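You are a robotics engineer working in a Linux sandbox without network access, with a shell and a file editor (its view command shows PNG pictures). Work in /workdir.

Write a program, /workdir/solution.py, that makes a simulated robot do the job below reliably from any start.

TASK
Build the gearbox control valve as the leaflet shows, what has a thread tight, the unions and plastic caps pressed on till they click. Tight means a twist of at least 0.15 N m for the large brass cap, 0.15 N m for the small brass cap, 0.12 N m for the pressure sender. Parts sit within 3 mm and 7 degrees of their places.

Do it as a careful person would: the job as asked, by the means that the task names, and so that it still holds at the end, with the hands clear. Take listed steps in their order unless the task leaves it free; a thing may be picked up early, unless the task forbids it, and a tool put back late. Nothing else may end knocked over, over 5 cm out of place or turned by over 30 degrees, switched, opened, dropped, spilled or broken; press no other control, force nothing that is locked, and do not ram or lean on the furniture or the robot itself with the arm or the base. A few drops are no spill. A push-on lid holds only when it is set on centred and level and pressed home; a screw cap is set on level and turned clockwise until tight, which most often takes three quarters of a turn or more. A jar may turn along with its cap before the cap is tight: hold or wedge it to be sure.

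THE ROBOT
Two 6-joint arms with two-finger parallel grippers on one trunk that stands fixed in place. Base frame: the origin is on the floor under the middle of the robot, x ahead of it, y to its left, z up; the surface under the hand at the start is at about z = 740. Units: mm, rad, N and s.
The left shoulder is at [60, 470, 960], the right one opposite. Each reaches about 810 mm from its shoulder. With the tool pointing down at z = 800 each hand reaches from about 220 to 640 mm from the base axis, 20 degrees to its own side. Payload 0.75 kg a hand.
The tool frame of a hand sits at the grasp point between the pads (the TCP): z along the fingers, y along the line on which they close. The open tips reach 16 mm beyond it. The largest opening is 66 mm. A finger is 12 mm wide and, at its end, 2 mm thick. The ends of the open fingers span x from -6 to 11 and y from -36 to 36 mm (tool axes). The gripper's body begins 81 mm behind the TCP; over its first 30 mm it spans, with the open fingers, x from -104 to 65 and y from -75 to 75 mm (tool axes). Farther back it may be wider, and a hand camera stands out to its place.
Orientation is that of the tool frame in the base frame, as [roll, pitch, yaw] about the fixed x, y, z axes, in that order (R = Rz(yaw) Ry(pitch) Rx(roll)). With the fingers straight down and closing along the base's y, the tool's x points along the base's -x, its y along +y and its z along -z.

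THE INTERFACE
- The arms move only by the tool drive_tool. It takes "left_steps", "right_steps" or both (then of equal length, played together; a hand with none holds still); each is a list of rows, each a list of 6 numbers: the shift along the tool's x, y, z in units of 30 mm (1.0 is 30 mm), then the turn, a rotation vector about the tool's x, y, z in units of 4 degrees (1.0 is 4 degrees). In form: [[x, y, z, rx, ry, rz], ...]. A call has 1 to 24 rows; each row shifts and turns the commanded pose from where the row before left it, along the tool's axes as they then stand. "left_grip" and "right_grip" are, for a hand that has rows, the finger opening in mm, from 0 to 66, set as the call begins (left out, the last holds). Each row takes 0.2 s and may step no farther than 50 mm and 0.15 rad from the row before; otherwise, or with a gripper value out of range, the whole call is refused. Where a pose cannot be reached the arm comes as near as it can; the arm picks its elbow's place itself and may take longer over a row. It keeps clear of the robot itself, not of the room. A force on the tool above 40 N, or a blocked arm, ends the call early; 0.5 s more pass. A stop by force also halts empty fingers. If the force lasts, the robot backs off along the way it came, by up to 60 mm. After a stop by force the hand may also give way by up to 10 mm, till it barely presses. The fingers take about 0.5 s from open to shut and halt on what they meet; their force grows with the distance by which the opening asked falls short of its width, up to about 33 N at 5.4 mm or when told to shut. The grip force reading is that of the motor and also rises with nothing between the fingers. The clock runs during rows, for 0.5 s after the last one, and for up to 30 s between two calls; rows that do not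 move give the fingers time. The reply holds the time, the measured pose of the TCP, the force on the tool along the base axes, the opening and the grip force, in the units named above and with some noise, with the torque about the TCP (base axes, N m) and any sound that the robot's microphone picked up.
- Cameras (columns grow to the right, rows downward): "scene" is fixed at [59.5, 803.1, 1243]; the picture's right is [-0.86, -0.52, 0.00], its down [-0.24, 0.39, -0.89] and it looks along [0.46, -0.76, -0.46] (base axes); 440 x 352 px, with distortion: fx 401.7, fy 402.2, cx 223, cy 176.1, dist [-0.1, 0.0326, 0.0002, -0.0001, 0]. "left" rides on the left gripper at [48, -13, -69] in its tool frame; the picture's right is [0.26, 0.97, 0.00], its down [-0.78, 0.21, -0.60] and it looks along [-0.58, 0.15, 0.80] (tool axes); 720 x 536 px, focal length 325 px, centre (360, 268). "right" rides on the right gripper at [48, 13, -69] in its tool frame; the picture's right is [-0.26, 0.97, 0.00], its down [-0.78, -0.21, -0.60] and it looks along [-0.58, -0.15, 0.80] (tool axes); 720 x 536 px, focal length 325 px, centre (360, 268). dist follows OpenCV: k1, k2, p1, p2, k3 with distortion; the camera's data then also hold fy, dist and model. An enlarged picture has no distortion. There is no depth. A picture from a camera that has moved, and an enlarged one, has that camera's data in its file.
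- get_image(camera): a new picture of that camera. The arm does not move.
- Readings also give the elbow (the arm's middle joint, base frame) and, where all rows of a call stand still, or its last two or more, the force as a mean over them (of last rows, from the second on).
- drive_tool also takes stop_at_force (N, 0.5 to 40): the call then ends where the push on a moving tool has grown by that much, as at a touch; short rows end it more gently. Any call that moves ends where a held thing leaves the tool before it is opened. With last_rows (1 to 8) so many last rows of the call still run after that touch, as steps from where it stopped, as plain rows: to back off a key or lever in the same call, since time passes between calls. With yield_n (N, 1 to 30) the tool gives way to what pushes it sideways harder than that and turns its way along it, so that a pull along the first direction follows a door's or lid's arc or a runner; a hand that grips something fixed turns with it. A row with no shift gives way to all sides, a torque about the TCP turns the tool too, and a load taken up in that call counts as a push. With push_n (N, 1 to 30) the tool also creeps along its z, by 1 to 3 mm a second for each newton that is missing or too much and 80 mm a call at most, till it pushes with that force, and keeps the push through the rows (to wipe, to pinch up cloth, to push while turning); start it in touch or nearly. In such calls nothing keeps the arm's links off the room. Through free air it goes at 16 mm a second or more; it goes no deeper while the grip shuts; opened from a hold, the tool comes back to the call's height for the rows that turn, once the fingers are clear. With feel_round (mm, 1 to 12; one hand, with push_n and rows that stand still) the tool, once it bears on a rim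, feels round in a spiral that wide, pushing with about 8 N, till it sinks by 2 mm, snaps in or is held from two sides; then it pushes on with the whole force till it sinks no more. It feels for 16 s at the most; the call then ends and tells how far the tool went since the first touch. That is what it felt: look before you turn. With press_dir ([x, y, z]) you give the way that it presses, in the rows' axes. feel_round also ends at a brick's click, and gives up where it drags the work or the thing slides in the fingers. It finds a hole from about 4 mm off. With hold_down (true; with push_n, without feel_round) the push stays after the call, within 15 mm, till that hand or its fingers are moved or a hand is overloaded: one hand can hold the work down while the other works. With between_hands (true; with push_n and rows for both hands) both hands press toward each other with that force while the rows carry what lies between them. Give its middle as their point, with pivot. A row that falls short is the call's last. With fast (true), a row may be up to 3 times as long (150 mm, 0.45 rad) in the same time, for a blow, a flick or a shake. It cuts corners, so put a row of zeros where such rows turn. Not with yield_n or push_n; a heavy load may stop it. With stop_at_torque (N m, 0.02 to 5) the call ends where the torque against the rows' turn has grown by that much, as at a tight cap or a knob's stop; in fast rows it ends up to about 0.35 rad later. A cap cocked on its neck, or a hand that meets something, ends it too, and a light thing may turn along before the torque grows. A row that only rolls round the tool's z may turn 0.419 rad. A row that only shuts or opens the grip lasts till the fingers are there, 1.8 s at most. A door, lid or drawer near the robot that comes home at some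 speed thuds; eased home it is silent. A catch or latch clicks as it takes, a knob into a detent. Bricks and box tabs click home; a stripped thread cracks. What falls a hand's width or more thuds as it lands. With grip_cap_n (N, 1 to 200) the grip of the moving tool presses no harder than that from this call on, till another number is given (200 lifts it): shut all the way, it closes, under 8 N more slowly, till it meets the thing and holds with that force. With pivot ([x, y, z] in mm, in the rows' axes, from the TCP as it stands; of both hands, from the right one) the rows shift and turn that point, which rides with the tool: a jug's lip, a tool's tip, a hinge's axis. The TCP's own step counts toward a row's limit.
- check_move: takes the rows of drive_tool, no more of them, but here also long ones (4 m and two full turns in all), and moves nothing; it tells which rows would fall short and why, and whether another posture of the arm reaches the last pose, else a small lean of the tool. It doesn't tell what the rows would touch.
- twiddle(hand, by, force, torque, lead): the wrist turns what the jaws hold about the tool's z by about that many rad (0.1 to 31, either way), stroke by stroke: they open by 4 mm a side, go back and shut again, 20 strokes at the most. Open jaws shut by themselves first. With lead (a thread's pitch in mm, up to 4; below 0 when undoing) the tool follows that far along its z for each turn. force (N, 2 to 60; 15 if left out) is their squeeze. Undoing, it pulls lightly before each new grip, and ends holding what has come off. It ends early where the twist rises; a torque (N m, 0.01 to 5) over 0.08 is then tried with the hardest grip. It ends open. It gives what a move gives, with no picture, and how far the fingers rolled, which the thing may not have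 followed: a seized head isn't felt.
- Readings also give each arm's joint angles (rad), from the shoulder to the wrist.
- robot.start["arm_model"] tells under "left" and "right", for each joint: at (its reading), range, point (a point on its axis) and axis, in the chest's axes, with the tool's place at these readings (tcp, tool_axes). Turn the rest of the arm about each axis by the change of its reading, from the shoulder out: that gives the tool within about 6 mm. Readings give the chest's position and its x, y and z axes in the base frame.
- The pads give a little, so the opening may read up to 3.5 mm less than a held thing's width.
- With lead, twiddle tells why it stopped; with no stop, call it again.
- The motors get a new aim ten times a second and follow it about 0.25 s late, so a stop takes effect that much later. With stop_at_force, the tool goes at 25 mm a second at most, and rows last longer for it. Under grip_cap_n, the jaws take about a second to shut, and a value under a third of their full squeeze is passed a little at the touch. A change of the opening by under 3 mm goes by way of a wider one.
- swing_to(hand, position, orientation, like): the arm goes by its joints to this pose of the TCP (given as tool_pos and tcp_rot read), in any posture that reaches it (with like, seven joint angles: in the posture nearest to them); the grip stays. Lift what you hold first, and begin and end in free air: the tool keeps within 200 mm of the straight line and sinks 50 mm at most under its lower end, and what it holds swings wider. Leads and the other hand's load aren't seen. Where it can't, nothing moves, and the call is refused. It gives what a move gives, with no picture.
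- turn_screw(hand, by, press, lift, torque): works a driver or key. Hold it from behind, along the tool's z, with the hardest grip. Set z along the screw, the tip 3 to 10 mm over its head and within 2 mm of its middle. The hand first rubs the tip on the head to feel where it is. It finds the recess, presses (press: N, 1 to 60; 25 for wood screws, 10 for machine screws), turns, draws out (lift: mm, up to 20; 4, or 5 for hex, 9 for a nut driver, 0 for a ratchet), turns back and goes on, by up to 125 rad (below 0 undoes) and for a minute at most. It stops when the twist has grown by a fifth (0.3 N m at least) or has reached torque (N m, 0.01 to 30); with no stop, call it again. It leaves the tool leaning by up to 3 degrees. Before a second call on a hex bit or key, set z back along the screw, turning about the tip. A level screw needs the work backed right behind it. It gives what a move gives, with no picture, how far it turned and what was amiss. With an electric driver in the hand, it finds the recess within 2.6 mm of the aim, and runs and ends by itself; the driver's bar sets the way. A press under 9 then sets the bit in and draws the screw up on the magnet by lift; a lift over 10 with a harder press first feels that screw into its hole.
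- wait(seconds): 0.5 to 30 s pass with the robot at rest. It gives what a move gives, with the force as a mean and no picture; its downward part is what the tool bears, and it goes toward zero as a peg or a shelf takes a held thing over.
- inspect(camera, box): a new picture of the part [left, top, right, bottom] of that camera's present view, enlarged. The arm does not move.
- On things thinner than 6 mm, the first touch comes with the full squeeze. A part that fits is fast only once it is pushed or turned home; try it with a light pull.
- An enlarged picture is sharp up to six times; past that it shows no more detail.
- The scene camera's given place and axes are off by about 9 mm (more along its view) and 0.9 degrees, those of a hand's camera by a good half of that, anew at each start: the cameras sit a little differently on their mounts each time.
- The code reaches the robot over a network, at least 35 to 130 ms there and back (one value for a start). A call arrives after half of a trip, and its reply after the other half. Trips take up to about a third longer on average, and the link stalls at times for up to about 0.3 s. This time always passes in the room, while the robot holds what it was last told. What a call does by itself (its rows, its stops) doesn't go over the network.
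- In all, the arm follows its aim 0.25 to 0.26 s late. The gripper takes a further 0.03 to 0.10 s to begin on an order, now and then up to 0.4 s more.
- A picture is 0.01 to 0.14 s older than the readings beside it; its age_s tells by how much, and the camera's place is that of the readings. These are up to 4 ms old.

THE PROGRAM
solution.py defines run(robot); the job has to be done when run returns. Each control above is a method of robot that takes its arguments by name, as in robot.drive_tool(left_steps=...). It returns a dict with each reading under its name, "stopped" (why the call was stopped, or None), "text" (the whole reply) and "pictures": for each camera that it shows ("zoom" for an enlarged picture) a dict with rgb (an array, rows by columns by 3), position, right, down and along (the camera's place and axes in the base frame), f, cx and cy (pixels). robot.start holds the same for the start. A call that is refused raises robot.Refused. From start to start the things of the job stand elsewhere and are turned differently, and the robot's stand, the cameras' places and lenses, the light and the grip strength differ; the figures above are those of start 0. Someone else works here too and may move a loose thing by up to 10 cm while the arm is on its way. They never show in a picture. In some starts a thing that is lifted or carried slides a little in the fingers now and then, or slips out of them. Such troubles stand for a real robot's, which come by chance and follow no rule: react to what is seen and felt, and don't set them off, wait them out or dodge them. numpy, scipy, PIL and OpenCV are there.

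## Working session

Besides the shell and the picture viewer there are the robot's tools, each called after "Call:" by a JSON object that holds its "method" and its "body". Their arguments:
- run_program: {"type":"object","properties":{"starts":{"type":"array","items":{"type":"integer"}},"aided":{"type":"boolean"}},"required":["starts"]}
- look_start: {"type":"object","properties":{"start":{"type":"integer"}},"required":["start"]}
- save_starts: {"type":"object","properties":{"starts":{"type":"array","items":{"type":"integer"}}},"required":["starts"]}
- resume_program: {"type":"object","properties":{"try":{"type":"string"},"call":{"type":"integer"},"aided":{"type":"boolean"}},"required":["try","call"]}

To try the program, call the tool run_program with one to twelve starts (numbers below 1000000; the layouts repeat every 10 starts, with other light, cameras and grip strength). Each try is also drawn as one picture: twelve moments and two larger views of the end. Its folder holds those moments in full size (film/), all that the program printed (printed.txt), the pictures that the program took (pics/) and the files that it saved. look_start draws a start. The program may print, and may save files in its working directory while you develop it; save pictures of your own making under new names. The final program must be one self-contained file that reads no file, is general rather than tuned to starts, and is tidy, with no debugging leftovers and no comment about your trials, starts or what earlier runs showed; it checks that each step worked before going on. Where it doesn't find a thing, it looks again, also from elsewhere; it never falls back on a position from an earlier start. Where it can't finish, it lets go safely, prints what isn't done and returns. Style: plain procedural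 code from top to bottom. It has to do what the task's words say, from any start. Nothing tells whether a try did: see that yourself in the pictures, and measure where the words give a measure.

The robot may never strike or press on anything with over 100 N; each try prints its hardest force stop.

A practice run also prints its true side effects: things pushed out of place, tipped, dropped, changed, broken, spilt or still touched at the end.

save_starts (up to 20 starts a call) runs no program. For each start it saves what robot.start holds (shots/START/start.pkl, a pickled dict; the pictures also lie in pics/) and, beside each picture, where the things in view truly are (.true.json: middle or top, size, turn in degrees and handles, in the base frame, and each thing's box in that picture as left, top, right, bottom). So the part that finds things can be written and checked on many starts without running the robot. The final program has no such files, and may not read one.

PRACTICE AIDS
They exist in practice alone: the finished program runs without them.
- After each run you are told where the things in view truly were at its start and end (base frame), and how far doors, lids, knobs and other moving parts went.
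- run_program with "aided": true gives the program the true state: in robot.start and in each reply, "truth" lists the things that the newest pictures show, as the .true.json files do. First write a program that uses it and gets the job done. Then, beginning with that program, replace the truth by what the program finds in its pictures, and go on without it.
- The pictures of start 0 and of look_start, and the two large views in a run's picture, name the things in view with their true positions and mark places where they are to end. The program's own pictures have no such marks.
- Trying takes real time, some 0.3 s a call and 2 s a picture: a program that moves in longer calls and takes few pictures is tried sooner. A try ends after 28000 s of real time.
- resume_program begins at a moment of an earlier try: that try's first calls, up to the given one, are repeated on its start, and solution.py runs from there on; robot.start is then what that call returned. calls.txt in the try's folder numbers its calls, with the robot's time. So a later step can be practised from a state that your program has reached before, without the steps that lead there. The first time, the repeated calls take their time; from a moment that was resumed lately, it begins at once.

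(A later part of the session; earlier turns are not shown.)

```bash
cd /workdir; cat src/30_survey.py src/40_parts.py src/45_where.py
```

```text
# ---------------------------------------------------------------- survey and calibration

CLEAR_Z = 875.0
PARK = {"left": (np.array([330.0, 300.0, 900.0]), leaning(-25, 0)), "right": (np.array([330.0, -300.0, 900.0]), leaning(25, 0))}
SEARCH_POSES = {  # TCP, yaw, lean
    ("left", "block"): [((400, 170, 980), -15, 27), ((420, 120, 940), -25, 25), ((380, 200, 930), -25, 20), ((440, 160, 960), -5, 25)],
    ("left", "left board"): [((380, 330, 1000), -5, 22), ((420, 380, 960), -10, 10), ((400, 300, 940), 15, 15)],
    ("right", "right board"): [((380, -200, 1000), 10, 22), ((420, -240, 960), 25, 15), ((400, -160, 940), 5, 20)],
    ("right", "block"): [((380, -60, 960), 40, 30), ((410, -40, 920), 35, 32), ((360, -20, 930), 30, 30)]}
CALIBRATION_VIEWS = {  # fixture, yaw off the arm's bearing, lean, distance of the camera
    "left": [("block", 35, 30, 190), ("block", -20, 15, 190), ("block", 10, 35, 150), ("block", 30, 10, 160), ("block", -10, 30, 170),
             ("left board", -25, 25, 210), ("left board", 25, 5, 220), ("left board", 0, 35, 200)],
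    "right": [("block", -25, 35, 210), ("block", 10, 35, 230), ("right board", -30, 30, 210), ("right board", 25, 10, 210),
              ("right board", -10, 5, 230), ("right board", 15, 35, 190)]}


def viewing_pose(hand, target, yaw, lean, distance):
    """A pose within reach that shows the target above the fingertips."""
    ray = np.array([-0.33, 0.09 if hand == "left" else -0.09, 0.94])
    choices = []
    for other_lean in range(0, 42, 2):
        for farther in range(0, 200, 20):
            R = leaning(bearing(hand, target) + yaw, other_lean)
            p = target - R @ (ARM[hand]["mount"][0] + ray * (distance + farther))
            p[2] = max(p[2], CLEAR_Z)
            choices.append((1000 * max(awkwardness(hand, p, R), 0) + abs(other_lean - lean) + farther / 2, (p, R)))
    return min(choices, key=lambda choice: choice[0])[1]


def park(robot, hand):
    if np.linalg.norm(true_pose(hand)[0] - PARK[hand][0]) > 25:
        travel(robot, hand, PARK[hand], CLEAR_Z)


def make_room_for(robot, hand):
    park(robot, "right" if hand == "left" else "left")


def find_fingers(robot, hand):
    for shift in ((0, 0, -50), (-30, 30, -30), (0, -60, -40)):
        views = []
        for opening in (30, 66):
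            travel(robot, hand, (PARK[hand][0] + shift, PARK[hand][1]), grip=opening, rest=4)
            views.append(make_view(hand, robot.get_image(camera=hand)["pictures"][hand]))
        pose, share, _, information = fit_fingers(views)
        if share > 0.8:
            ARM[hand]["fingers"] = pose, weight_of(information, [0.1, 0.05, 0.1, 0.004, 0.002, 0.002])
            ARM[hand]["table colour"] = np.median(views[0]["rgb"][10:120].reshape(-1, 3), 0)
            return
    raise Trouble(f"the {hand} camera does not show its fingers")


def find_fixture(robot, hand, name):
    for p, yaw, lean in SEARCH_POSES[hand, name]:
        travel(robot, hand, (np.array(p, float), leaning(yaw, lean)), rest=2)
        if sight_fixture(look(robot, hand), name, loose=True):
            calibrate()
            return
    raise Trouble(f"the {hand} camera does not find the {name}")


def survey(robot):
    for hand in ("right", "left"):
        find_fingers(robot, hand)
    calibrate()
    for hand in HANDS:
        find_fixture(robot, hand, hand + " board")
        find_fixture(robot, hand, "block")
        found = 0
        for name, yaw, lean, distance in CALIBRATION_VIEWS[hand]:
            travel(robot, hand, viewing_pose(hand, FIXTURES[name][:3], yaw, lean, distance), CLEAR_Z, rest=2)
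            view = look(robot, hand)
            if sight_fixture(view, name) or sight_fixture(view, name, loose=True):
                found += 1
                calibrate()
        if found < 3:
            raise Trouble(f"the {hand} arm could not be calibrated")
        travel(robot, hand, PARK[hand])


# ---------------------------------------------------------------- the parts
# A part's frame has its origin in the middle of its foot and z along its axis. A profile lists (radius, height)
# from the foot up, with the rim of a bore at either end; a hexagon is (width across flats, from, to).

PARTS = {  # grip: height and width; slot: the board and the foot's place on it; falls: the other tilts at which it can rest
    "piston": {"grip": (17, 20), "slot": ("left board", 66, 66, 0), "falls": [90],
               "profile": [(10, 0.6), (10, 4.5), (10, 6.4), (10, 14.7), (10, 16.6), (10, 20.5), (8.8, 21.8)]},
    "ball": {"grip": (9.5, 14), "slot": ("left board", 66, -66, 7), "falls": [], "profile": [(7, 0), (7, 14)]},
    "yellow spring": {"grip": (27, 19), "slot": ("left board", 0, 0, -14), "falls": [90], "profile": [(9.5, 0), (9.5, 34), (7.4, 34)]},
    "green spring": {"grip": (27, 14), "slot": ("left board", 66, 0, -14), "falls": [90], "profile": [(6.6, 0), (6.6, 34), (5, 34)]},
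    "large brass cap": {"grip": (14, 32), "slot": ("right board", -66, 66, 0), "falls": [90, 180], "hexagon": (32, 0.6, 20),
                        "profile": [(14.3, 0.3), (14.7, 20), (14.7, 24.2), (14.2, 24.8)]},
    "small brass cap": {"grip": (14, 25), "slot": ("right board", 0, 66, 0), "falls": [90, 180], "hexagon": (24.8, 0.7, 20.3),
                        "profile": [(11, 0.3), (11.4, 20.3), (11.4, 24.2), (10.7, 24.8)]},
    "pressure sender": {"grip": (27, 20), "slot": ("right board", 66, 66, -8), "falls": [91], "hexagon": (21.8, 8, 16.5),
                        "profile": [(6.8, 0), (6.8, 8), (10, 16.5), (10, 30.5), (9.1, 31.3)]},
    "strainer": {"grip": (23, 17), "slot": ("left board", 0, -66, 0), "falls": [90, 180],
                 "profile": [(7.9, 0), (7.9, 4.2), (7.9, 25.7), (8.2, 26.2), (8.2, 29.2), (4.85, 29.2)]},
    "inlet union": {"grip": (28, 14), "slot": ("right board", -66, 0, -10), "falls": [68, 90, 111],
                    "profile": [(8.35, 0), (8.35, 10), (12.4, 10), (12.4, 18.2), (6.85, 18.2), (6.85, 32.4), (5, 33.8)]},
    "outlet union": {"grip": (28, 10), "slot": ("right board", 0, 0, -10), "falls": [68, 90, 109],
                     "profile": [(5.9, 0), (5.9, 10), (9.9, 10), (9.9, 18.1), (5, 18.2), (5, 32.6), (3.1, 34)]},
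    "yellow dust cap": {"grip": (15.5, 22), "slot": ("right board", -66, -66, 0), "falls": [84, 180],
                        "profile": [(7.1, 0), (9.55, 0), (9.55, 14.7), (11.05, 14.7), (11.05, 17.2)]},
    "blue dust cap": {"grip": (15.5, 18), "slot": ("right board", 0, -66, 0), "falls": [84, 180],
                      "profile": [(5.2, 0), (7.4, 0), (7.4, 14.9), (9.1, 14.9), (9.1, 17.4)]},
    "spool": {"grip": (50, 14), "slot": ("left board", -66, 66, -14), "falls": [83, 108],
              "profile": [(10.9, 0), (10.9, 30.7), (14.8, 30.7), (14.8, 35.8), (6.8, 36.2), (6.8, 60.2)]},
    "lever": {"grip": (10, 28), "slot": ("left board", -66, 0, 0), "falls": [], "profile": [(14.2, 0), (14.2, 11.7), (7.5, 11.7)]},
    "black cap": {"grip": (11, 22), "slot": ("left board", 0, 66, 0), "falls": [90, 180],
                  "profile": [(7.1, 0), (11.05, 0), (11.05, 15), (10.1, 17.2)]}}
LEVER_ARM = (8.0, 68.0, 6.0)  # half its width, its length from the hub's axis, the height of its top


def inside_part(part, points):
    """Whether points lie well within the part, its bore taken as filled."""
    radii, heights = np.array(part["profile"], float).T
    radius, z = np.hypot(points[..., 0], points[..., 1]), points[..., 2]
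    limit = np.interp(z, heights + 1e-3 * np.arange(len(heights)), radii)
    inside = (z > heights[0] + 0.1) & (z < heights[-1] - 0.1) & (radius < limit - 0.2)
    if "hexagon" in part:
        flats, low, high = part["hexagon"]
        angle = np.arctan2(points[..., 1], points[..., 0]) % (np.pi / 3) - np.pi / 6
        inside |= (z > low + 0.1) & (z < high - 0.1) & (radius * np.cos(angle) < flats / 2 - 0.8)
    return inside


def part_edges(name, eye, above=-1.0, round_only=False):
    """The part's rims and outlines that an eye can see, leaving out what lies lower on it than above."""
    part = PARTS[name]
    if name == "ball":
        sight = eye - 7 * UP
        distance = np.linalg.norm(sight)
        points, tangents, polarity = circle(UP * 49 / distance, 7 * np.sqrt(1 - 49 / distance**2), 48)
        turn = rot_z(np.arctan2(sight[1], sight[0])) @ rot_y(np.arccos(sight[2] / distance))
        return points @ turn.T + 7 * UP, tangents @ turn.T, polarity
    edges = [circle(z * UP, radius, int(4 * radius) + 8) for radius, z in part["profile"]]
    azimuth, distance = np.arctan2(eye[1], eye[0]), max(np.hypot(eye[0], eye[1]), 1e-6)
    for (radius, low), (upper_radius, high) in zip(part["profile"], part["profile"][1:]):
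        if radius == upper_radius and high - low > 2 and distance > radius:
            for side in (-1, 1):
                out = rot_z(azimuth + side * np.arccos(radius / distance))[:, 0] * radius
                edges.append(segment(out + low * UP, out + high * UP, int(high - low)))
    if "hexagon" in part and not round_only:
        flats, low, high = part["hexagon"]
        corners = [rot_z(k * np.pi / 3)[:, 0] * flats / np.sqrt(3) for k in range(7)]
        for corner, following in zip(corners, corners[1:]):
            edges += [segment(corner + z * UP, following + z * UP, 10) for z in (low, high - 0.5)]
            edges.append(segment(corner * 0.99 + (low + 1) * UP, corner * 0.99 + (high - 1) * UP, int(high - low)))
    if name == "lever" and not round_only:
        edges += [segment((x, -14, LEVER_ARM[2]), (x, -LEVER_ARM[1], LEVER_ARM[2]), 30) for x in (-LEVER_ARM[0], LEVER_ARM[0])]
    edges = joined(edges)
    edges = some(edges, edges[0][:, 2] >= above)
    sight = eye - edges[0]
    sight /= np.linalg.norm(sight, axis=1)[:, None]
    rays = edges[0][:, None] + sight[:, None] * np.r_[0.8:8:0.8, 8:60:2.0][:, None]
    return some(edges, ~inside_part(part, rays).any(1))


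def part_height(name):
    return PARTS[name]["profile"][-1][1]


def rings_of(name, hexagon_scale=0.5):
    """The radii and heights of a part's rims, its hexagon taken as round."""
    flats, *ends = PARTS[name].get("hexagon", [0])
    return np.array(sorted(PARTS[name]["profile"] + [(flats * hexagon_scale, z) for z in ends], key=lambda ring: ring[1]), float)


def middle_height(name, rise):
    """The height of the middle of a resting part's axis, of which rise is the upward share."""
    radii, heights = rings_of(name).T
    return np.max(radii * np.sqrt(max(1 - rise**2, 0)) - (heights - part_height(name) / 2) * rise)


def slot_pose(name):
    board, *place = PARTS[name]["slot"]
    return compose(fixture_pose(board), (np.array(place, float), np.eye(3)))


def covered(view, things):
    """A copy of a view in which what lies behind these parts, given as (name, pose), is left out."""
    mask = np.zeros(view["hidden"].shape, np.uint8)
    for name, pose in things:
        rings = rings_of(name, 0.58)
        solids = [np.vstack([circle(z * UP, radius + 1, 16)[0] for radius, z in pair]) for pair in zip(rings, rings[1:])]
        if name == "lever":
            solids.append(np.array([(x, y, z) for x in (-9, 9) for y in (0, -LEVER_ARM[1]) for z in (0, LEVER_ARM[2])]))
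        for points in solids:
            pixels, depth = project(view, relative(camera_pose(view), pose), points)
            if depth.min() > 5:
                cv2.fillConvexPoly(mask, cv2.convexHull(pixels.astype(np.int32)), 1)
    return {key: view[key] for key in view if key != "slopes"} | {"hidden": view["hidden"] | (mask > 0)}


# ---------------------------------------------------------------- where the parts are and where they go
# Heights are those of a part's foot above the block's top: where it meets its port, and where it ends.

MOUNTS = {  # port, meets, ends, how; in the leaflet's order
    "piston": ("large", 8, -36, "drop"), "ball": ("small", 10, -28, "drop"),
    "yellow spring": ("large", 8, -14, "drop"), "green spring": ("small", 8, -14, "drop"),
    "large brass cap": ("large", 10, 0, "screw"), "small brass cap": ("small", 10, 0, "screw"),
    "pressure sender": ("sender", 0, -8, "screw"), "strainer": ("in", 0, -40, "drop"),
    "inlet union": ("in", 0, -10, "click"), "outlet union": ("out", 0, -10, "click"),
    "yellow dust cap": ("in", 24, 9, "click"), "blue dust cap": ("out", 24, 9, "click"),
    "spool": ("spool", 0, -32, "set"), "lever": ("spool", 29, 5, "set"), "black cap": ("spool", 29, 17, "click")}
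MOUNTED = []
PLACES = {}  # pose and floor height of the loose parts that are not in their slots
LOST = {}  # for a part that has to be looked for, the point near which it is expected
MISSED = []  # where the fingers have gone for the present part in vain
SEARCH_VIEWS = ((-18, 12, 240), (18, 22, 210))  # yaw off the arm's bearing, lean, distance of the camera


def mount_pose(name, height=None, block=None):
    port, _, end, _ = MOUNTS[name]
    place = np.array([*PORTS[port][:2], end if height is None else height], float)
    return compose(fixture_pose("block") if block is None else block, (place, np.eye(3)))


def rim_height(name):
    return PORTS[MOUNTS[name][0]][2]


def stands_out(name):
    return MOUNTS[name][2] + part_height(name) > 10


def whereabouts(name):
    return PLACES.get(name, (slot_pose(name), TABLE_Z + BOARD_HEIGHT))


def other_parts(name):
    """Name and pose of all other parts that can be seen or be in the way."""
    return [(other, mount_pose(other) if other in MOUNTED else whereabouts(other)[0])
            for other in PARTS if other != name and (other not in MOUNTED or stands_out(other))]


def floor_heights(points, margin=0.0, block_margin=0.0):
    heights = np.full(len(points), TABLE_Z)
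    for name, half in HALF_SIZE.items():
        p, R = fixture_pose(name)
        over = np.abs((points - p) @ R)[:, :2] < np.add(half, block_margin if name == "block" else margin)
        heights[over.all(1)] = TABLE_Z + FIXTURE_HEIGHT[name]
    return heights


def has_fallen(pose):
    return pose[1][2, 2] < 0.7


def middle_of(name, pose):
    return pose[0] + pose[1][:, 2] * part_height(name) / 2


def hidden_below(pose, floor):
    """How much of a part's length is sunk into the floor, less a little."""
    return -1.0 if has_fallen(pose) else floor - pose[0][2] - 0.5


def mounted_edges(name, eye):
    """The round edges of a mounted part in the block's frame."""
    foot = mount_pose(name, block=(0.7 * UP, np.eye(3)))[0]  # the edges of the block itself are chamfered by that much
    points, tangents, polarity = part_edges(name, eye - foot, rim_height(name) + 0.5 - foot[2], round_only=True)
    return points + foot, tangents, polarity


def block_shots(view, hiding):
    """Shots of the block and of each part that sits firmly on it, with what is nearer to the camera left out."""
    camera, shots = camera_pose(view), []
    view = covered(view, hiding)
    standing = [name for name in MOUNTED if stands_out(name)]
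    for name in sorted(standing, key=lambda name: np.linalg.norm(mount_pose(name, MOUNTS[name][2] + 12)[0] - camera[0])):
        if MOUNTS[name][3] != "drop":
            shots.append((view, camera, lambda eye, name=name: mounted_edges(name, eye)))
        view = covered(view, [(name, mount_pose(name))])
    return shots + [(view, camera, block_edges)]


def find_block(view, hiding, reach=16, turn=6):
    """The block's pose as this picture shows it, within a reach and a turn in degrees of where it was.
    hiding lists (name, pose) of parts in the way that aren't mounted yet."""
    camera, block, shots = camera_pose(view), fixture_pose("block"), block_shots(view, hiding)
    fits = [fit_edges(shots, block, [1, 1, 1, 0.005, 0.005, 0.01], (5, 3, 2))]
    if fits[0][1] < 0.7:
        step = 0.5 + reach / 55
        shifts = np.mgrid[-reach:reach:step, -reach:reach:step, 0:1].reshape(3, -1).T
        for angle in np.radians(np.arange(-turn, turn + 1, 2)):
            pose = nudged(block, np.array([0, 0, 0, 0, 0, angle]))
            seen = [(free, outline(free, relative(camera, pose), model(relative(pose, camera)[0]))[0]) for free, _, model in shots]
            scores = sum(len(edges[0]) * edge_scores(free, relative(camera, pose), some(edges, slice(None, None, 2)), shifts)
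                         for free, edges in seen if len(edges[0]))
            guess = nudged(pose, np.r_[shifts[np.argmax(scores)], 0, 0, 0])
            fits.append(fit_edges(shots, guess, [2, 2, 1, 0.005, 0.005, 0.03], (7, 5, 3, 2)))
    pose, share, count, _ = max(fits, key=lambda fit: fit[2])
    say('  block seen', dd(block, pose), round(share, 2), count, len(fits)) #DEV
    if share < 0.5 or count < 30:
        LOST["block"] = block[0]
        raise Trouble("the block is not where it was")
    LOST.pop("block", None)
    note_fixture("block", pose)
    return pose


def search_block(robot):
    make_room_for(robot, "left")
    for yaw, lean, distance in SEARCH_VIEWS * 2:
        travel(robot, "left", viewing_pose("left", FIXTURES["block"][:3], yaw, lean, distance + 40), CLEAR_Z, grip=66, rest=2)
        try:
            return find_block(look(robot, "left"), [], 110, 30)
        except Trouble:
            continue
    raise Trouble("the block is not found")


def part_shots(views, name, above):
    return [(view, camera_pose(view), lambda eye: part_edges(name, eye, above)) for view in views]


def fit_resting(views, name, pose, floor, reaches, height_doubt=0.5):
    """Fits a part that stands or lies on a floor, from a guess of its pose."""
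    upright_axis = np.abs(pose[1][2]) > 0.7
    doubt = np.r_[np.where(upright_axis, height_doubt, 2), np.where(upright_axis, 0.1, 0.06 if has_fallen(pose) else 0.004)]
    return fit_edges(part_shots(views, name, hidden_below(pose, floor)), pose, doubt, reaches)


def shift_scores(view, name, pose, above, shifts, every=1):
    """How well a part matches a picture for each shift from a pose, in the base's axes."""
    camera = camera_pose(view)
    edges = some(part_edges(name, relative(pose, camera)[0], above), slice(None, None, every))
    return edge_scores(view, relative(camera, pose), edges, shifts @ pose[1])


def locate(view, name, pose, floor):
    """Finds a part within some millimetres of a pose. Returns its pose and how well it matches."""
    shifts = np.mgrid[-12:12.1:0.6, -12:12.1:0.6, 0:1].reshape(3, -1).T
    scores = shift_scores(view, name, pose, hidden_below(pose, floor), shifts)
    fits = [fit_resting([view], name, (pose[0] + shift, pose[1]), floor, (3, 2, 2)) for shift in best_shifts(scores, shifts, 1.5, 3)]
    return max(fits, key=lambda fit: fit[2])[:2]


def resting_poses(name):
    """The ways in which a part can stand or lie on a floor, about the origin."""
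    poses = []
    for tilt in [0] + PARTS[name]["falls"]:
        turns = 24 if tilt % 180 or name == "lever" else 4 if "hexagon" in PARTS[name] else 1
        for heading in np.radians(15 * np.arange(turns)):
            R = rot_z(heading) @ rot_y(np.radians(tilt)) @ rot_z(np.pi / 2)
            poses.append((middle_height(name, R[2, 2]) * UP - R[:, 2] * part_height(name) / 2, R))
    return poses


def likely_poses(view, name, centre, count):
    """The poses on the table, a board or the block within 125 mm of a point that match a picture best, with their floors.
    Only a few are taken at any one place, so that a faint part is not crowded out."""
    camera, guesses = camera_pose(view), []
    xx, yy, _, free = cv2.split(slopes_of(view))
    busy = cv2.GaussianBlur(np.minimum(xx + yy, 6) * free, (0, 0), 7)
    for tile in centre * [1, 1, 0] + np.mgrid[-100:101:50, -100:101:50, 0:1].reshape(3, -1).T:
        shifts = np.mgrid[-24:25:1.5, -24:25:1.5, 0:1].reshape(3, -1).T
        floors = floor_heights(tile + shifts)
        pixels = project(view, relative(camera, (tile, np.eye(3))), shifts + np.outer(floors + 10, UP))[0]
        worthwhile = in_picture(view, pixels) & (sample(busy, np.clip(pixels, 0, 9999)[None])[0] > 1.0)
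        worthwhile &= floor_heights(tile + shifts, 4, 15) == floors
        for floor in np.unique(floors[worthwhile]):
            places = shifts[worthwhile & (floors == floor)]
            for p, R in resting_poses(name):
                scores = shift_scores(view, name, (tile + floor * UP + p, R), -1.0, places, 3)
                guesses.append((scores.max(), (tile + floor * UP + p + places[scores.argmax()], R), floor))
    chosen = []
    for _, pose, floor in sorted(guesses, key=lambda guess: -guess[0])[:6 * count]:
        if sum(np.linalg.norm(middle_of(name, pose) - middle_of(name, other)) < 25 for other, _ in chosen) < 14:
            chosen.append((pose, floor))
    return chosen[:count]


def spot_part(views, name, centre):
    """Where two pictures agree best on a part: in its slot, at its port or loose.
    Returns the share of its edges that they show there, its pose and its floor."""
    views = [covered(view, other_parts(name)) for view in views]
    guesses = [(slot_pose(name), TABLE_Z + BOARD_HEIGHT)] + [guess for view in views for guess in likely_poses(view, name, centre, 80)]
    if stands_out(name):
        port, rim = mount_pose(name), FIXTURES["block"][2] + rim_height(name)
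        heights = np.outer(np.arange(0, 60, 0.5), UP)
        port = raised(port, heights[shift_scores(views[0], name, port, part_height(name) - 8, heights).argmax(), 2])
        guesses.append((port, max(rim, port[0][2])))
    fits = []
    for guess, floor in guesses:
        pose, _, count, _ = fit_resting(views, name, guess, floor, (5, 3, 2), 1.5)
        total = sum(len(model(relative(pose, camera)[0])[0]) for _, camera, model in part_shots(views, name, hidden_below(pose, floor)))
        middle = middle_of(name, pose)
        rests = abs(middle[2] - middle_of(name, guess)[2]) < 3.5 and floor_heights(middle[None], 0, 12)[0] <= floor
        misses = sum(np.linalg.norm(pose[0] - place) < 8 for place in MISSED)
        fits.append((rests * 0.7**misses * count / max(total, 60), pose, floor))
    say('  search', [(middle_of(name, f[1]).round().tolist(), round(np.degrees(np.arccos(f[1][1][2, 2]))), round(f[0], 2)) for f in sorted(fits, key=lambda fit: -fit[0])[:30] if f[0] == max(g[0] for g in fits if np.linalg.norm(g[1][0] - f[1][0]) < 5)][:4]) #DEV
    return max(fits, key=lambda fit: fit[0])


def search(robot, name):
    """Looks for a part that has been moved or has fallen: first where it is expected, then all over the table."""
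    near, finds = LOST[name], []
    others = [np.array([x, y, TABLE_Z]) for x in (370.0, 540.0) for y in range(-270, 451, 180)]
    for centre in [near] + sorted(others, key=lambda other: np.linalg.norm(other - near)):
        hand, views = "left" if centre[1] > -20 else "right", []
        make_room_for(robot, hand)
        target = np.r_[centre[:2], TABLE_Z + 20] - 20 * arm_axes(hand, centre)[:, 0]
        for yaw, lean, distance in SEARCH_VIEWS:
            travel(robot, hand, viewing_pose(hand, target, yaw, lean, distance), CLEAR_Z, grip=66, rest=2)
            views.append(look(robot, hand))
        board = fit_fixture(views[0], hand + " board", False) or fit_fixture(views[0], hand + " board", True)
        if board is not None and np.linalg.norm(board[0][0] - FIXTURES[hand + " board"][:3]) < 120:
            note_fixture(hand + " board", board[0])
        finds.append(spot_part(views, name, centre))
        if finds[-1][0] > 0.62:
            break
    share, pose, floor = max(finds, key=lambda find: find[0])
    if share < 0.4:
        raise Trouble(f"the {name} is not found")
    PLACES[name] = pose, floor
    del LOST[name]
```

```bash
cd /workdir; cat src/50_handle.py
```

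```text
# ---------------------------------------------------------------- handling

PAD = np.array([2.5, 0.0, 11.0])
TIP_CORNERS = np.array([[8.55, 0.0, 16.0], [-1.6, 0.0, 16.0]])
FINGER_EDGES = (((8.14, 1.9, 16), (21, 30, -48)), ((8.55, 0, 16), (20, 4, -40)), ((-1.6, 0, 16), (-30, 8, -64)))
FINGER_POINTS = np.vstack([np.linspace(tip, root, 9) for tip, root in FINGER_EDGES])
BODY_POINTS = np.array([(x, y, -81) for x in range(-104, 66, 13) for y in range(-72, 73, 12) if abs(x) < 30 or abs(y) < 40]
                       + [(x, y, z) for x, z in ((63, -57), (75, -75), (65, -111), (-104, -111)) for y in (-35, 0, 35)])
STAND_FRONT, STAND_TOP = 225.0, 850.0  # of the robot's own stand, with a margin
MOST_LEAN = 40
LEANS = (-35, 55)  # beyond these, the gripper's body comes too near the table
TABLE_SPOTS = [np.array([330.0, y, TABLE_Z]) for y in range(-40, -221, -30)]
SPARE_SPOTS = np.array([(x, y, TABLE_Z) for x in (320, 360, 400) for y in range(-220, 181, 50)])


def by_flats(name):
    return name.endswith("brass cap")


def grip_pose(name, pose, R):
    """The tool's pose, turned as R, with the pads on a part."""
    return pose[0] + PARTS[name]["grip"][0] * pose[1][:, 2] - R @ PAD, R


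def carrying_height(name):
    return max(CLEAR_Z, 850 + PARTS[name]["grip"][0])


def hand_points(name, tool):
    """Points on the gripper's body and on the fingers, opened for a part."""
    finger = FINGER_POINTS + [0, PARTS[name]["grip"][1] / 2 + 7, 0]
    return np.vstack([finger, finger * [1, -1, 1], BODY_POINTS]) @ tool[1].T + tool[0]


def crowding(name, tool):
    """Above 0 where the hand would run into the table, a board, the block, another part or the robot's stand."""
    points = hand_points(name, tool)
    heights = np.where(points[:, 0] < STAND_FRONT, STAND_TOP, floor_heights(points, 3, 3))
    for other, (foot, _) in other_parts(name):
        near = np.linalg.norm((points - foot)[:, :2], axis=1) < rings_of(other)[:, 0].max() + 4
        heights[near] = np.maximum(heights[near], foot[2] + part_height(other) + 2)
    return max((heights - points[:, 2]).max(), 0) / 20


def grip_strain(hand, name, foot, yaw, lean, sweep=0):
    """The awkwardness of holding a part at a place, above and beyond it, and of turning it either way by sweep."""
    beyond = arm_axes(hand, foot) @ [8, 0, 25]
    poses = [grip_pose(name, (foot + shift, np.eye(3)), leaning(yaw + turn, lean)) for shift, turn in ((beyond, 0), (0, -sweep), (0, 0), (0, sweep))]
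    return max([0] + [awkwardness(hand, *pose) for pose in poses])


def flat_yaws(pose, near):
    """The three yaws nearest to a given one in which the fingers lie on the flats of a hexagon."""
    first = (yaw_of(pose[1]) - near + 30) % 60 - 30
    return near + np.array(sorted(first + np.array([-60, 0, 60]), key=abs))


def grip_yaws(hand, name, pose):
    """The yaws in which the fingers can close on an upright part, the easiest first."""
    if name == "lever":
        return yaw_of(pose[1]) + 90 + np.array([0, -10, 10, -20, 20, -30, 30])
    if by_flats(name):
        return flat_yaws(pose, bearing(hand, pose[0]))
    return bearing(hand, pose[0]) + np.array([0, -10, 10, -20, 20, -30, 30, -45, 45, -60, 60, -80, 80])


def plan_grip(hand, name, source, target, sweep=0):
    """How a hand can take a part and bring it to a target pose: the strain, the least lean, the yaws at both ends."""
    plans = []
    for lean in range(8, MOST_LEAN + 1, 2):
        takings = [(grip_strain(hand, name, source[0], yaw, lean) + crowding(name, grip_pose(name, source, leaning(yaw, lean))), yaw)
                   for yaw in grip_yaws(hand, name, source)]
        if name == "lever":
            turn = yaw_of(source[1].T @ target[1])
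            plans += [(strain + grip_strain(hand, name, target[0], yaw + turn, lean), lean, yaw, yaw + turn) for strain, yaw in takings]
        else:
            yaws = bearing(hand, target[0]) + np.array([0, -10, 10, -20, 20, -30, 30])
            settings = [(grip_strain(hand, name, target[0], yaw, lean, sweep), yaw) for yaw in yaws]
            taking, setting = (min(choices, key=lambda choice: choice[0]) for choices in (takings, settings))
            plans.append((taking[0] + setting[0], lean, taking[1], setting[1]))
        if min(plan[0] for plan in plans) == 0:
            break
    return min(plans, key=lambda plan: plan[:2])


def holds(hand, name, over_corners=False):
    width = PARTS[name]["grip"][1]
    return width - 4.5 < ARM[hand]["width"] < width * (1.16 if over_corners else 1) + 1.8


def find_in_hand(view, name):
    """Finds the part between the fingers, also if it has slid or tipped there. Returns its pose in the tool's frame."""
    hand = view["hand"]
    held, camera = ARM[hand]["held"], camera_mount(hand)
    tilt = 1e-4 if name == "ball" else 0.01
    shots = [(view, camera, lambda eye: part_edges(name, eye))]
    best = fit_edges(shots, held, [1, 1, 1, tilt, tilt, 0.05], (5, 3, 2))
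    slides = np.mgrid[-8:8.1:0.8, 0:1, -6:14.1:0.8].reshape(3, -1).T
    guesses = []
    for tip in np.radians([0] if name == "ball" else np.arange(-24, 25, 4)):
        pose = PAD + rot_y(tip) @ (held[0] - PAD), rot_y(tip) @ held[1]
        scores = edge_scores(view, relative(camera, pose), part_edges(name, relative(pose, camera)[0]), slides @ pose[1])
        guesses.append((scores.max(), (pose[0] + slides[scores.argmax()], pose[1])))
    fits = [fit_edges(shots, pose, [1, 1, 1, 3 * tilt, 3 * tilt, 0.05], (5, 3, 2)) for _, pose in sorted(guesses, key=lambda guess: -guess[0])[:3]]
    slid = max(fits, key=lambda fit: fit[2])
    say('  in hand', dd(held, best[0]), round(best[1], 2), best[2], 'slid', dd(held, slid[0]), round(slid[1], 2), slid[2]) #DEV
    if slid[2] > 1.15 * best[2] + 5:
        best = slid
    if not holds(hand, name) or best[1] < 0.25:
        raise Trouble(f"the {name} is not seen between the fingers")
    ARM[hand]["held"] = best[0]
    return best[0]


def clear_of_floor(name, tool, floor):
    return raised(tool, max(floor + 1.5 - hand_points(name, tool)[:, 2].min(), 0))


def grip_part(robot, hand, name, pose, floor, R):
    """Grips a part that rests about at a pose, on a floor of that height or sunk into it, with the tool turned as R."""
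    make_room_for(robot, hand)
    width = PARTS[name]["grip"][1]
    travel(robot, hand, raised(grip_pose(name, pose, R), 35), CLEAR_Z, grip=width + (14 if has_fallen(pose) and not by_flats(name) else 18), rest=2)
    LOST[name] = pose[0]
    far = look(robot, hand)
    seen, share = locate(far, name, pose, floor)
    say('  seen', dd(pose, seen), round(share, 2), truth(robot, name)) #DEV
    if share < 0.4:
        MISSED.append(pose[0])
        raise Trouble(f"the {name} is not where it was")
    if by_flats(name) or name == "lever" or has_fallen(pose):
        R = rot_z(rot_vector(seen[1] @ pose[1].T)[2]) @ R
    grip = clear_of_floor(name, grip_pose(name, seen, R), floor)
    move(robot, hand, raised(grip, 18), step=9)
    move(robot, hand, raised(grip, 8), step=5)
    first = seen #DEV
    seen, share = fit_resting([far, look(robot, hand)], name, seen, floor, (5, 3, 2), 1.5)[:2]
    say('  seen twice', dd(first, seen), round(share, 2)) #DEV
    grip = clear_of_floor(name, grip_pose(name, seen, R), floor)
    lower(robot, hand, PAD, grip[0] + R @ PAD, beyond=-0.8)
    hold_still(robot, hand, 4, grip=0)
    state(robot, hand, '  shut', grip) #DEV
    if ARM[hand]["width"] < 3:
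        MISSED.append(pose[0])
        raise Trouble(f"the fingers closed on no {name}")
    if not has_fallen(pose) and not holds(hand, name):
        raise Trouble(f"the fingers did not close well on the {name}")
    p, R = relative(true_pose(hand), seen)
    pinched = (p + PARTS[name]["grip"][0] * R[:, 2]) * [1, 0, 1]
    R = rot(np.cross(R[:, 2], R[:, 2] * [1, 0, 1])) @ R
    ARM[hand]["held"] = pinched - PARTS[name]["grip"][0] * R[:, 2], R


def take(robot, hand, name, pose, floor, R):
    """Grips a part and draws it clear of its floor."""
    grip_part(robot, hand, name, pose, floor, R)
    if not lift(robot, hand, ARM[hand]["held"][0], hidden_below(pose, floor) + 4):
        let_go(robot, hand, name)
        raise Trouble(f"the {name} does not come up")
    del LOST[name]


def upright_lean(axis):
    """The lean that brings an axis, given in the tool's frame, upright."""
    return np.degrees(np.arctan2(-axis[0], -axis[2]))


def holding_pose(held, foot, yaw):
    """The tool's pose that brings the held part upright with its foot at a place."""
    axis = held[1][:, 2]
    R = leaning(yaw, upright_lean(axis))
    R = rot(np.cross(R @ axis, UP)) @ R
    return foot - R @ held[0], R


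def let_go(robot, hand, name):
    bear(robot, hand, ARM[hand]["held"][0], true_pose(hand), 0)
    hold_still(robot, hand, 3, grip=max(ARM[hand]["width"], PARTS[name]["grip"][1]) + 12)
    ARM[hand]["held"] = None


def set_down(robot, hand, name, foot, yaw, check=True):
    """Sets the held part on the table, if wanted after a look at how it sits in the fingers."""
    travel(robot, hand, holding_pose(ARM[hand]["held"], foot + 22 * UP, yaw), carrying_height(name), rest=2)
    held = find_in_hand(look(robot, hand), name) if check else ARM[hand]["held"]
    say('  carried', truth(robot, name)) #DEV
    move(robot, hand, holding_pose(held, foot + 8 * UP, yaw), step=7)
    lower(robot, hand, held[0], foot - 8 * UP)
    p, R = compose(true_pose(hand), held)
    say('  stood', p - foot, ARM[hand]['force']) #DEV
    PLACES[name] = (np.r_[p[:2], TABLE_Z], rot_z(np.radians(yaw_of(R)))), TABLE_Z
    let_go(robot, hand, name)
    move(robot, hand, raised(true_pose(hand), 24), step=6)


def tool_strain(hand, name, tool):
    return max(awkwardness(hand, *tool), awkwardness(hand, *raised(tool, 35)), 0) + crowding(name, tool)


def free_spots(hand, name):
    """All ways to set the held part on the bare table as (strain, foot, yaw), the easiest first."""
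    ways = [(tool_strain(hand, name, holding_pose(ARM[hand]["held"], foot, bearing(hand, foot) + turn))
             + abs(turn) / 2000 + np.hypot(foot[0] - 340, foot[1] + 50) / 10000, foot, bearing(hand, foot) + turn)
            for foot in SPARE_SPOTS[floor_heights(SPARE_SPOTS, 45, 70) == TABLE_Z] for turn in range(-150, 151, 15)]
    return sorted(ways, key=lambda way: way[0])


def tumbling_grips(name, pose, floor, tilt):
    """All ways to grip a fallen part so that the wrist can bring its axis about to a tilt, the easiest first.
    Each is the strain, the hand, the tool's turn, and its lean at that tilt."""
    axis = pose[1][:, 2]
    if abs(axis[2]) > 0.8:
        yaws, rolls = yaw_of(pose[1]) + np.arange(0, 360, 60 if by_flats(name) else 20), [0]
    else:
        yaws, rolls = np.degrees(np.arctan2(axis[1], axis[0])) + np.array([0, 180]), [0, -8, 8, -16, 16]
    ways = [(np.inf, None, None, None)]
    for yaw, roll, first in ((yaw, roll, lean) for yaw in yaws for roll in rolls for lean in range(LEANS[0], LEANS[1] + 1, 15)):
        R = rot(np.radians(roll) * axis) @ leaning(yaw, first)
        lean = upright_lean(R.T @ axis)
        lean -= np.sign(lean) * tilt
        last = np.clip(lean, *LEANS)
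        if abs(lean - last) < 12:
            tool = clear_of_floor(name, grip_pose(name, pose, R), floor)
            bother = (abs(lean - last) + abs(roll)) / 100 + (abs(first - 10) + abs(last - 10)) / 2000
            ways += [(tool_strain(hand, name, tool) + bother, hand, R, last) for hand in HANDS]
    return sorted(ways, key=lambda way: way[0])


def tumble(robot, name, way, tilt):
    """Takes a fallen part and sets it on the table at a tilt; if not upright, then so that the next grip will be easy."""
    _, hand, R, lean = way
    pose, floor = PLACES[name]
    take(robot, hand, name, pose, floor, R)
    held, level = ARM[hand]["held"], leaning(0, lean).T
    underside = ARM[hand]["held"] = middle_of(name, held) - level[:, 2] * middle_height(name, level[:, 2] @ held[1][:, 2]), level
    spots = free_spots(hand, name)[:100]
    if tilt:
        spots = [(strain + tumbling_grips(name, compose(holding_pose(underside, foot, yaw), held), TABLE_Z, 0)[0][0], foot, yaw)
                 for strain, foot, yaw in spots]
    strain, foot, yaw = min(spots, key=lambda spot: spot[0])
    say('  to spot', round(strain, 2), foot, round(yaw - bearing(hand, foot)), 'lean', round(lean)) #DEV
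    set_down(robot, hand, name, foot, yaw, check=False)
    LOST[name] = foot


def stand_up(robot, name):
    """Stands a fallen part upright or, where the wrist can't do that at once, lays it so that it can."""
    upright, level = (tumbling_grips(name, *PLACES[name], tilt)[0] for tilt in (0, 90))
    say('  tumbling', upright[:2], level[:2]) #DEV
    if min(upright[0], level[0]) > 0.8:
        LOST[name] = PLACES[name][0][0]
        MISSED.append(LOST[name])
        raise Trouble(f"the {name} lies where it can't be gripped")
    if upright[0] < level[0] + 0.13:
        tumble(robot, name, upright, 0)
    else:
        tumble(robot, name, level, 90)


def bring_near(robot, name, target, sweep):
    """Stands a part on the table where the left hand can take it with the lean that its port calls for."""
    source, floor = whereabouts(name)
    hand, plans = "right" if source[0][1] < 0 else "left", []
    for foot in TABLE_SPOTS:
        spot = foot, rot_z(np.radians(bearing("left", foot) - 90 * (name == "lever")))
        first, second = plan_grip(hand, name, source, spot), plan_grip("left", name, spot, target, sweep)
        plans.append((first[0] + second[0], second[1] + first[1] / 10, first, spot))
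    _, _, (_, lean, taking, setting), spot = min(plans, key=lambda plan: plan[:2])
    if by_flats(name):
        setting = flat_yaws(spot, setting)[0]
    say('  first plan', hand, spot[0], lean, round(taking), round(setting)) #DEV
    take(robot, hand, name, source, floor, leaning(taking, lean))
    set_down(robot, hand, name, spot[0], setting)


def fetch(robot, name, sweep):
    """Gets a part into the left hand, the only one that reaches all ports. Returns the yaw in which to mount it."""
    for _ in range(5):
        if name in LOST:
            search(robot, name)
        if not has_fallen(whereabouts(name)[0]):
            break
        stand_up(robot, name)
    else:
        raise Trouble(f"the {name} does not stay upright")
    target = mount_pose(name, max(MOUNTS[name][2], -10))
    source, floor = whereabouts(name)
    if source[0][1] < 0 and floor == TABLE_Z + BOARD_HEIGHT or plan_grip("left", name, source, target, sweep)[0] > 0.15:
        bring_near(robot, name, target, sweep)
        source, floor = whereabouts(name)
    strain, lean, taking, setting = plan_grip("left", name, source, target, sweep)
    say('  left plan', round(strain, 2), lean, round(taking), round(setting), sweep) #DEV
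    take(robot, "left", name, source, floor, leaning(taking, lean))
    return setting


def free_hand(robot, hand, name):
    """After a mishap, sets down what the hand still holds or notes where it lost it, and parks the hand."""
    arm = ARM[hand]
    if arm["held"] is not None:
        hold_still(robot, hand, 3)
        if arm["width"] > 3 and lift(robot, hand, arm["held"][0], 10):
            try:
                set_down(robot, hand, name, *free_spots(hand, name)[0][1:])
            except Trouble:
                set_down(robot, hand, name, *free_spots(hand, name)[0][1:], check=False)
        LOST[name], arm["held"] = place_of(hand, PAD), None
    hold_still(robot, hand, 3, grip=arm["width"] + 12)
    park(robot, hand)
```

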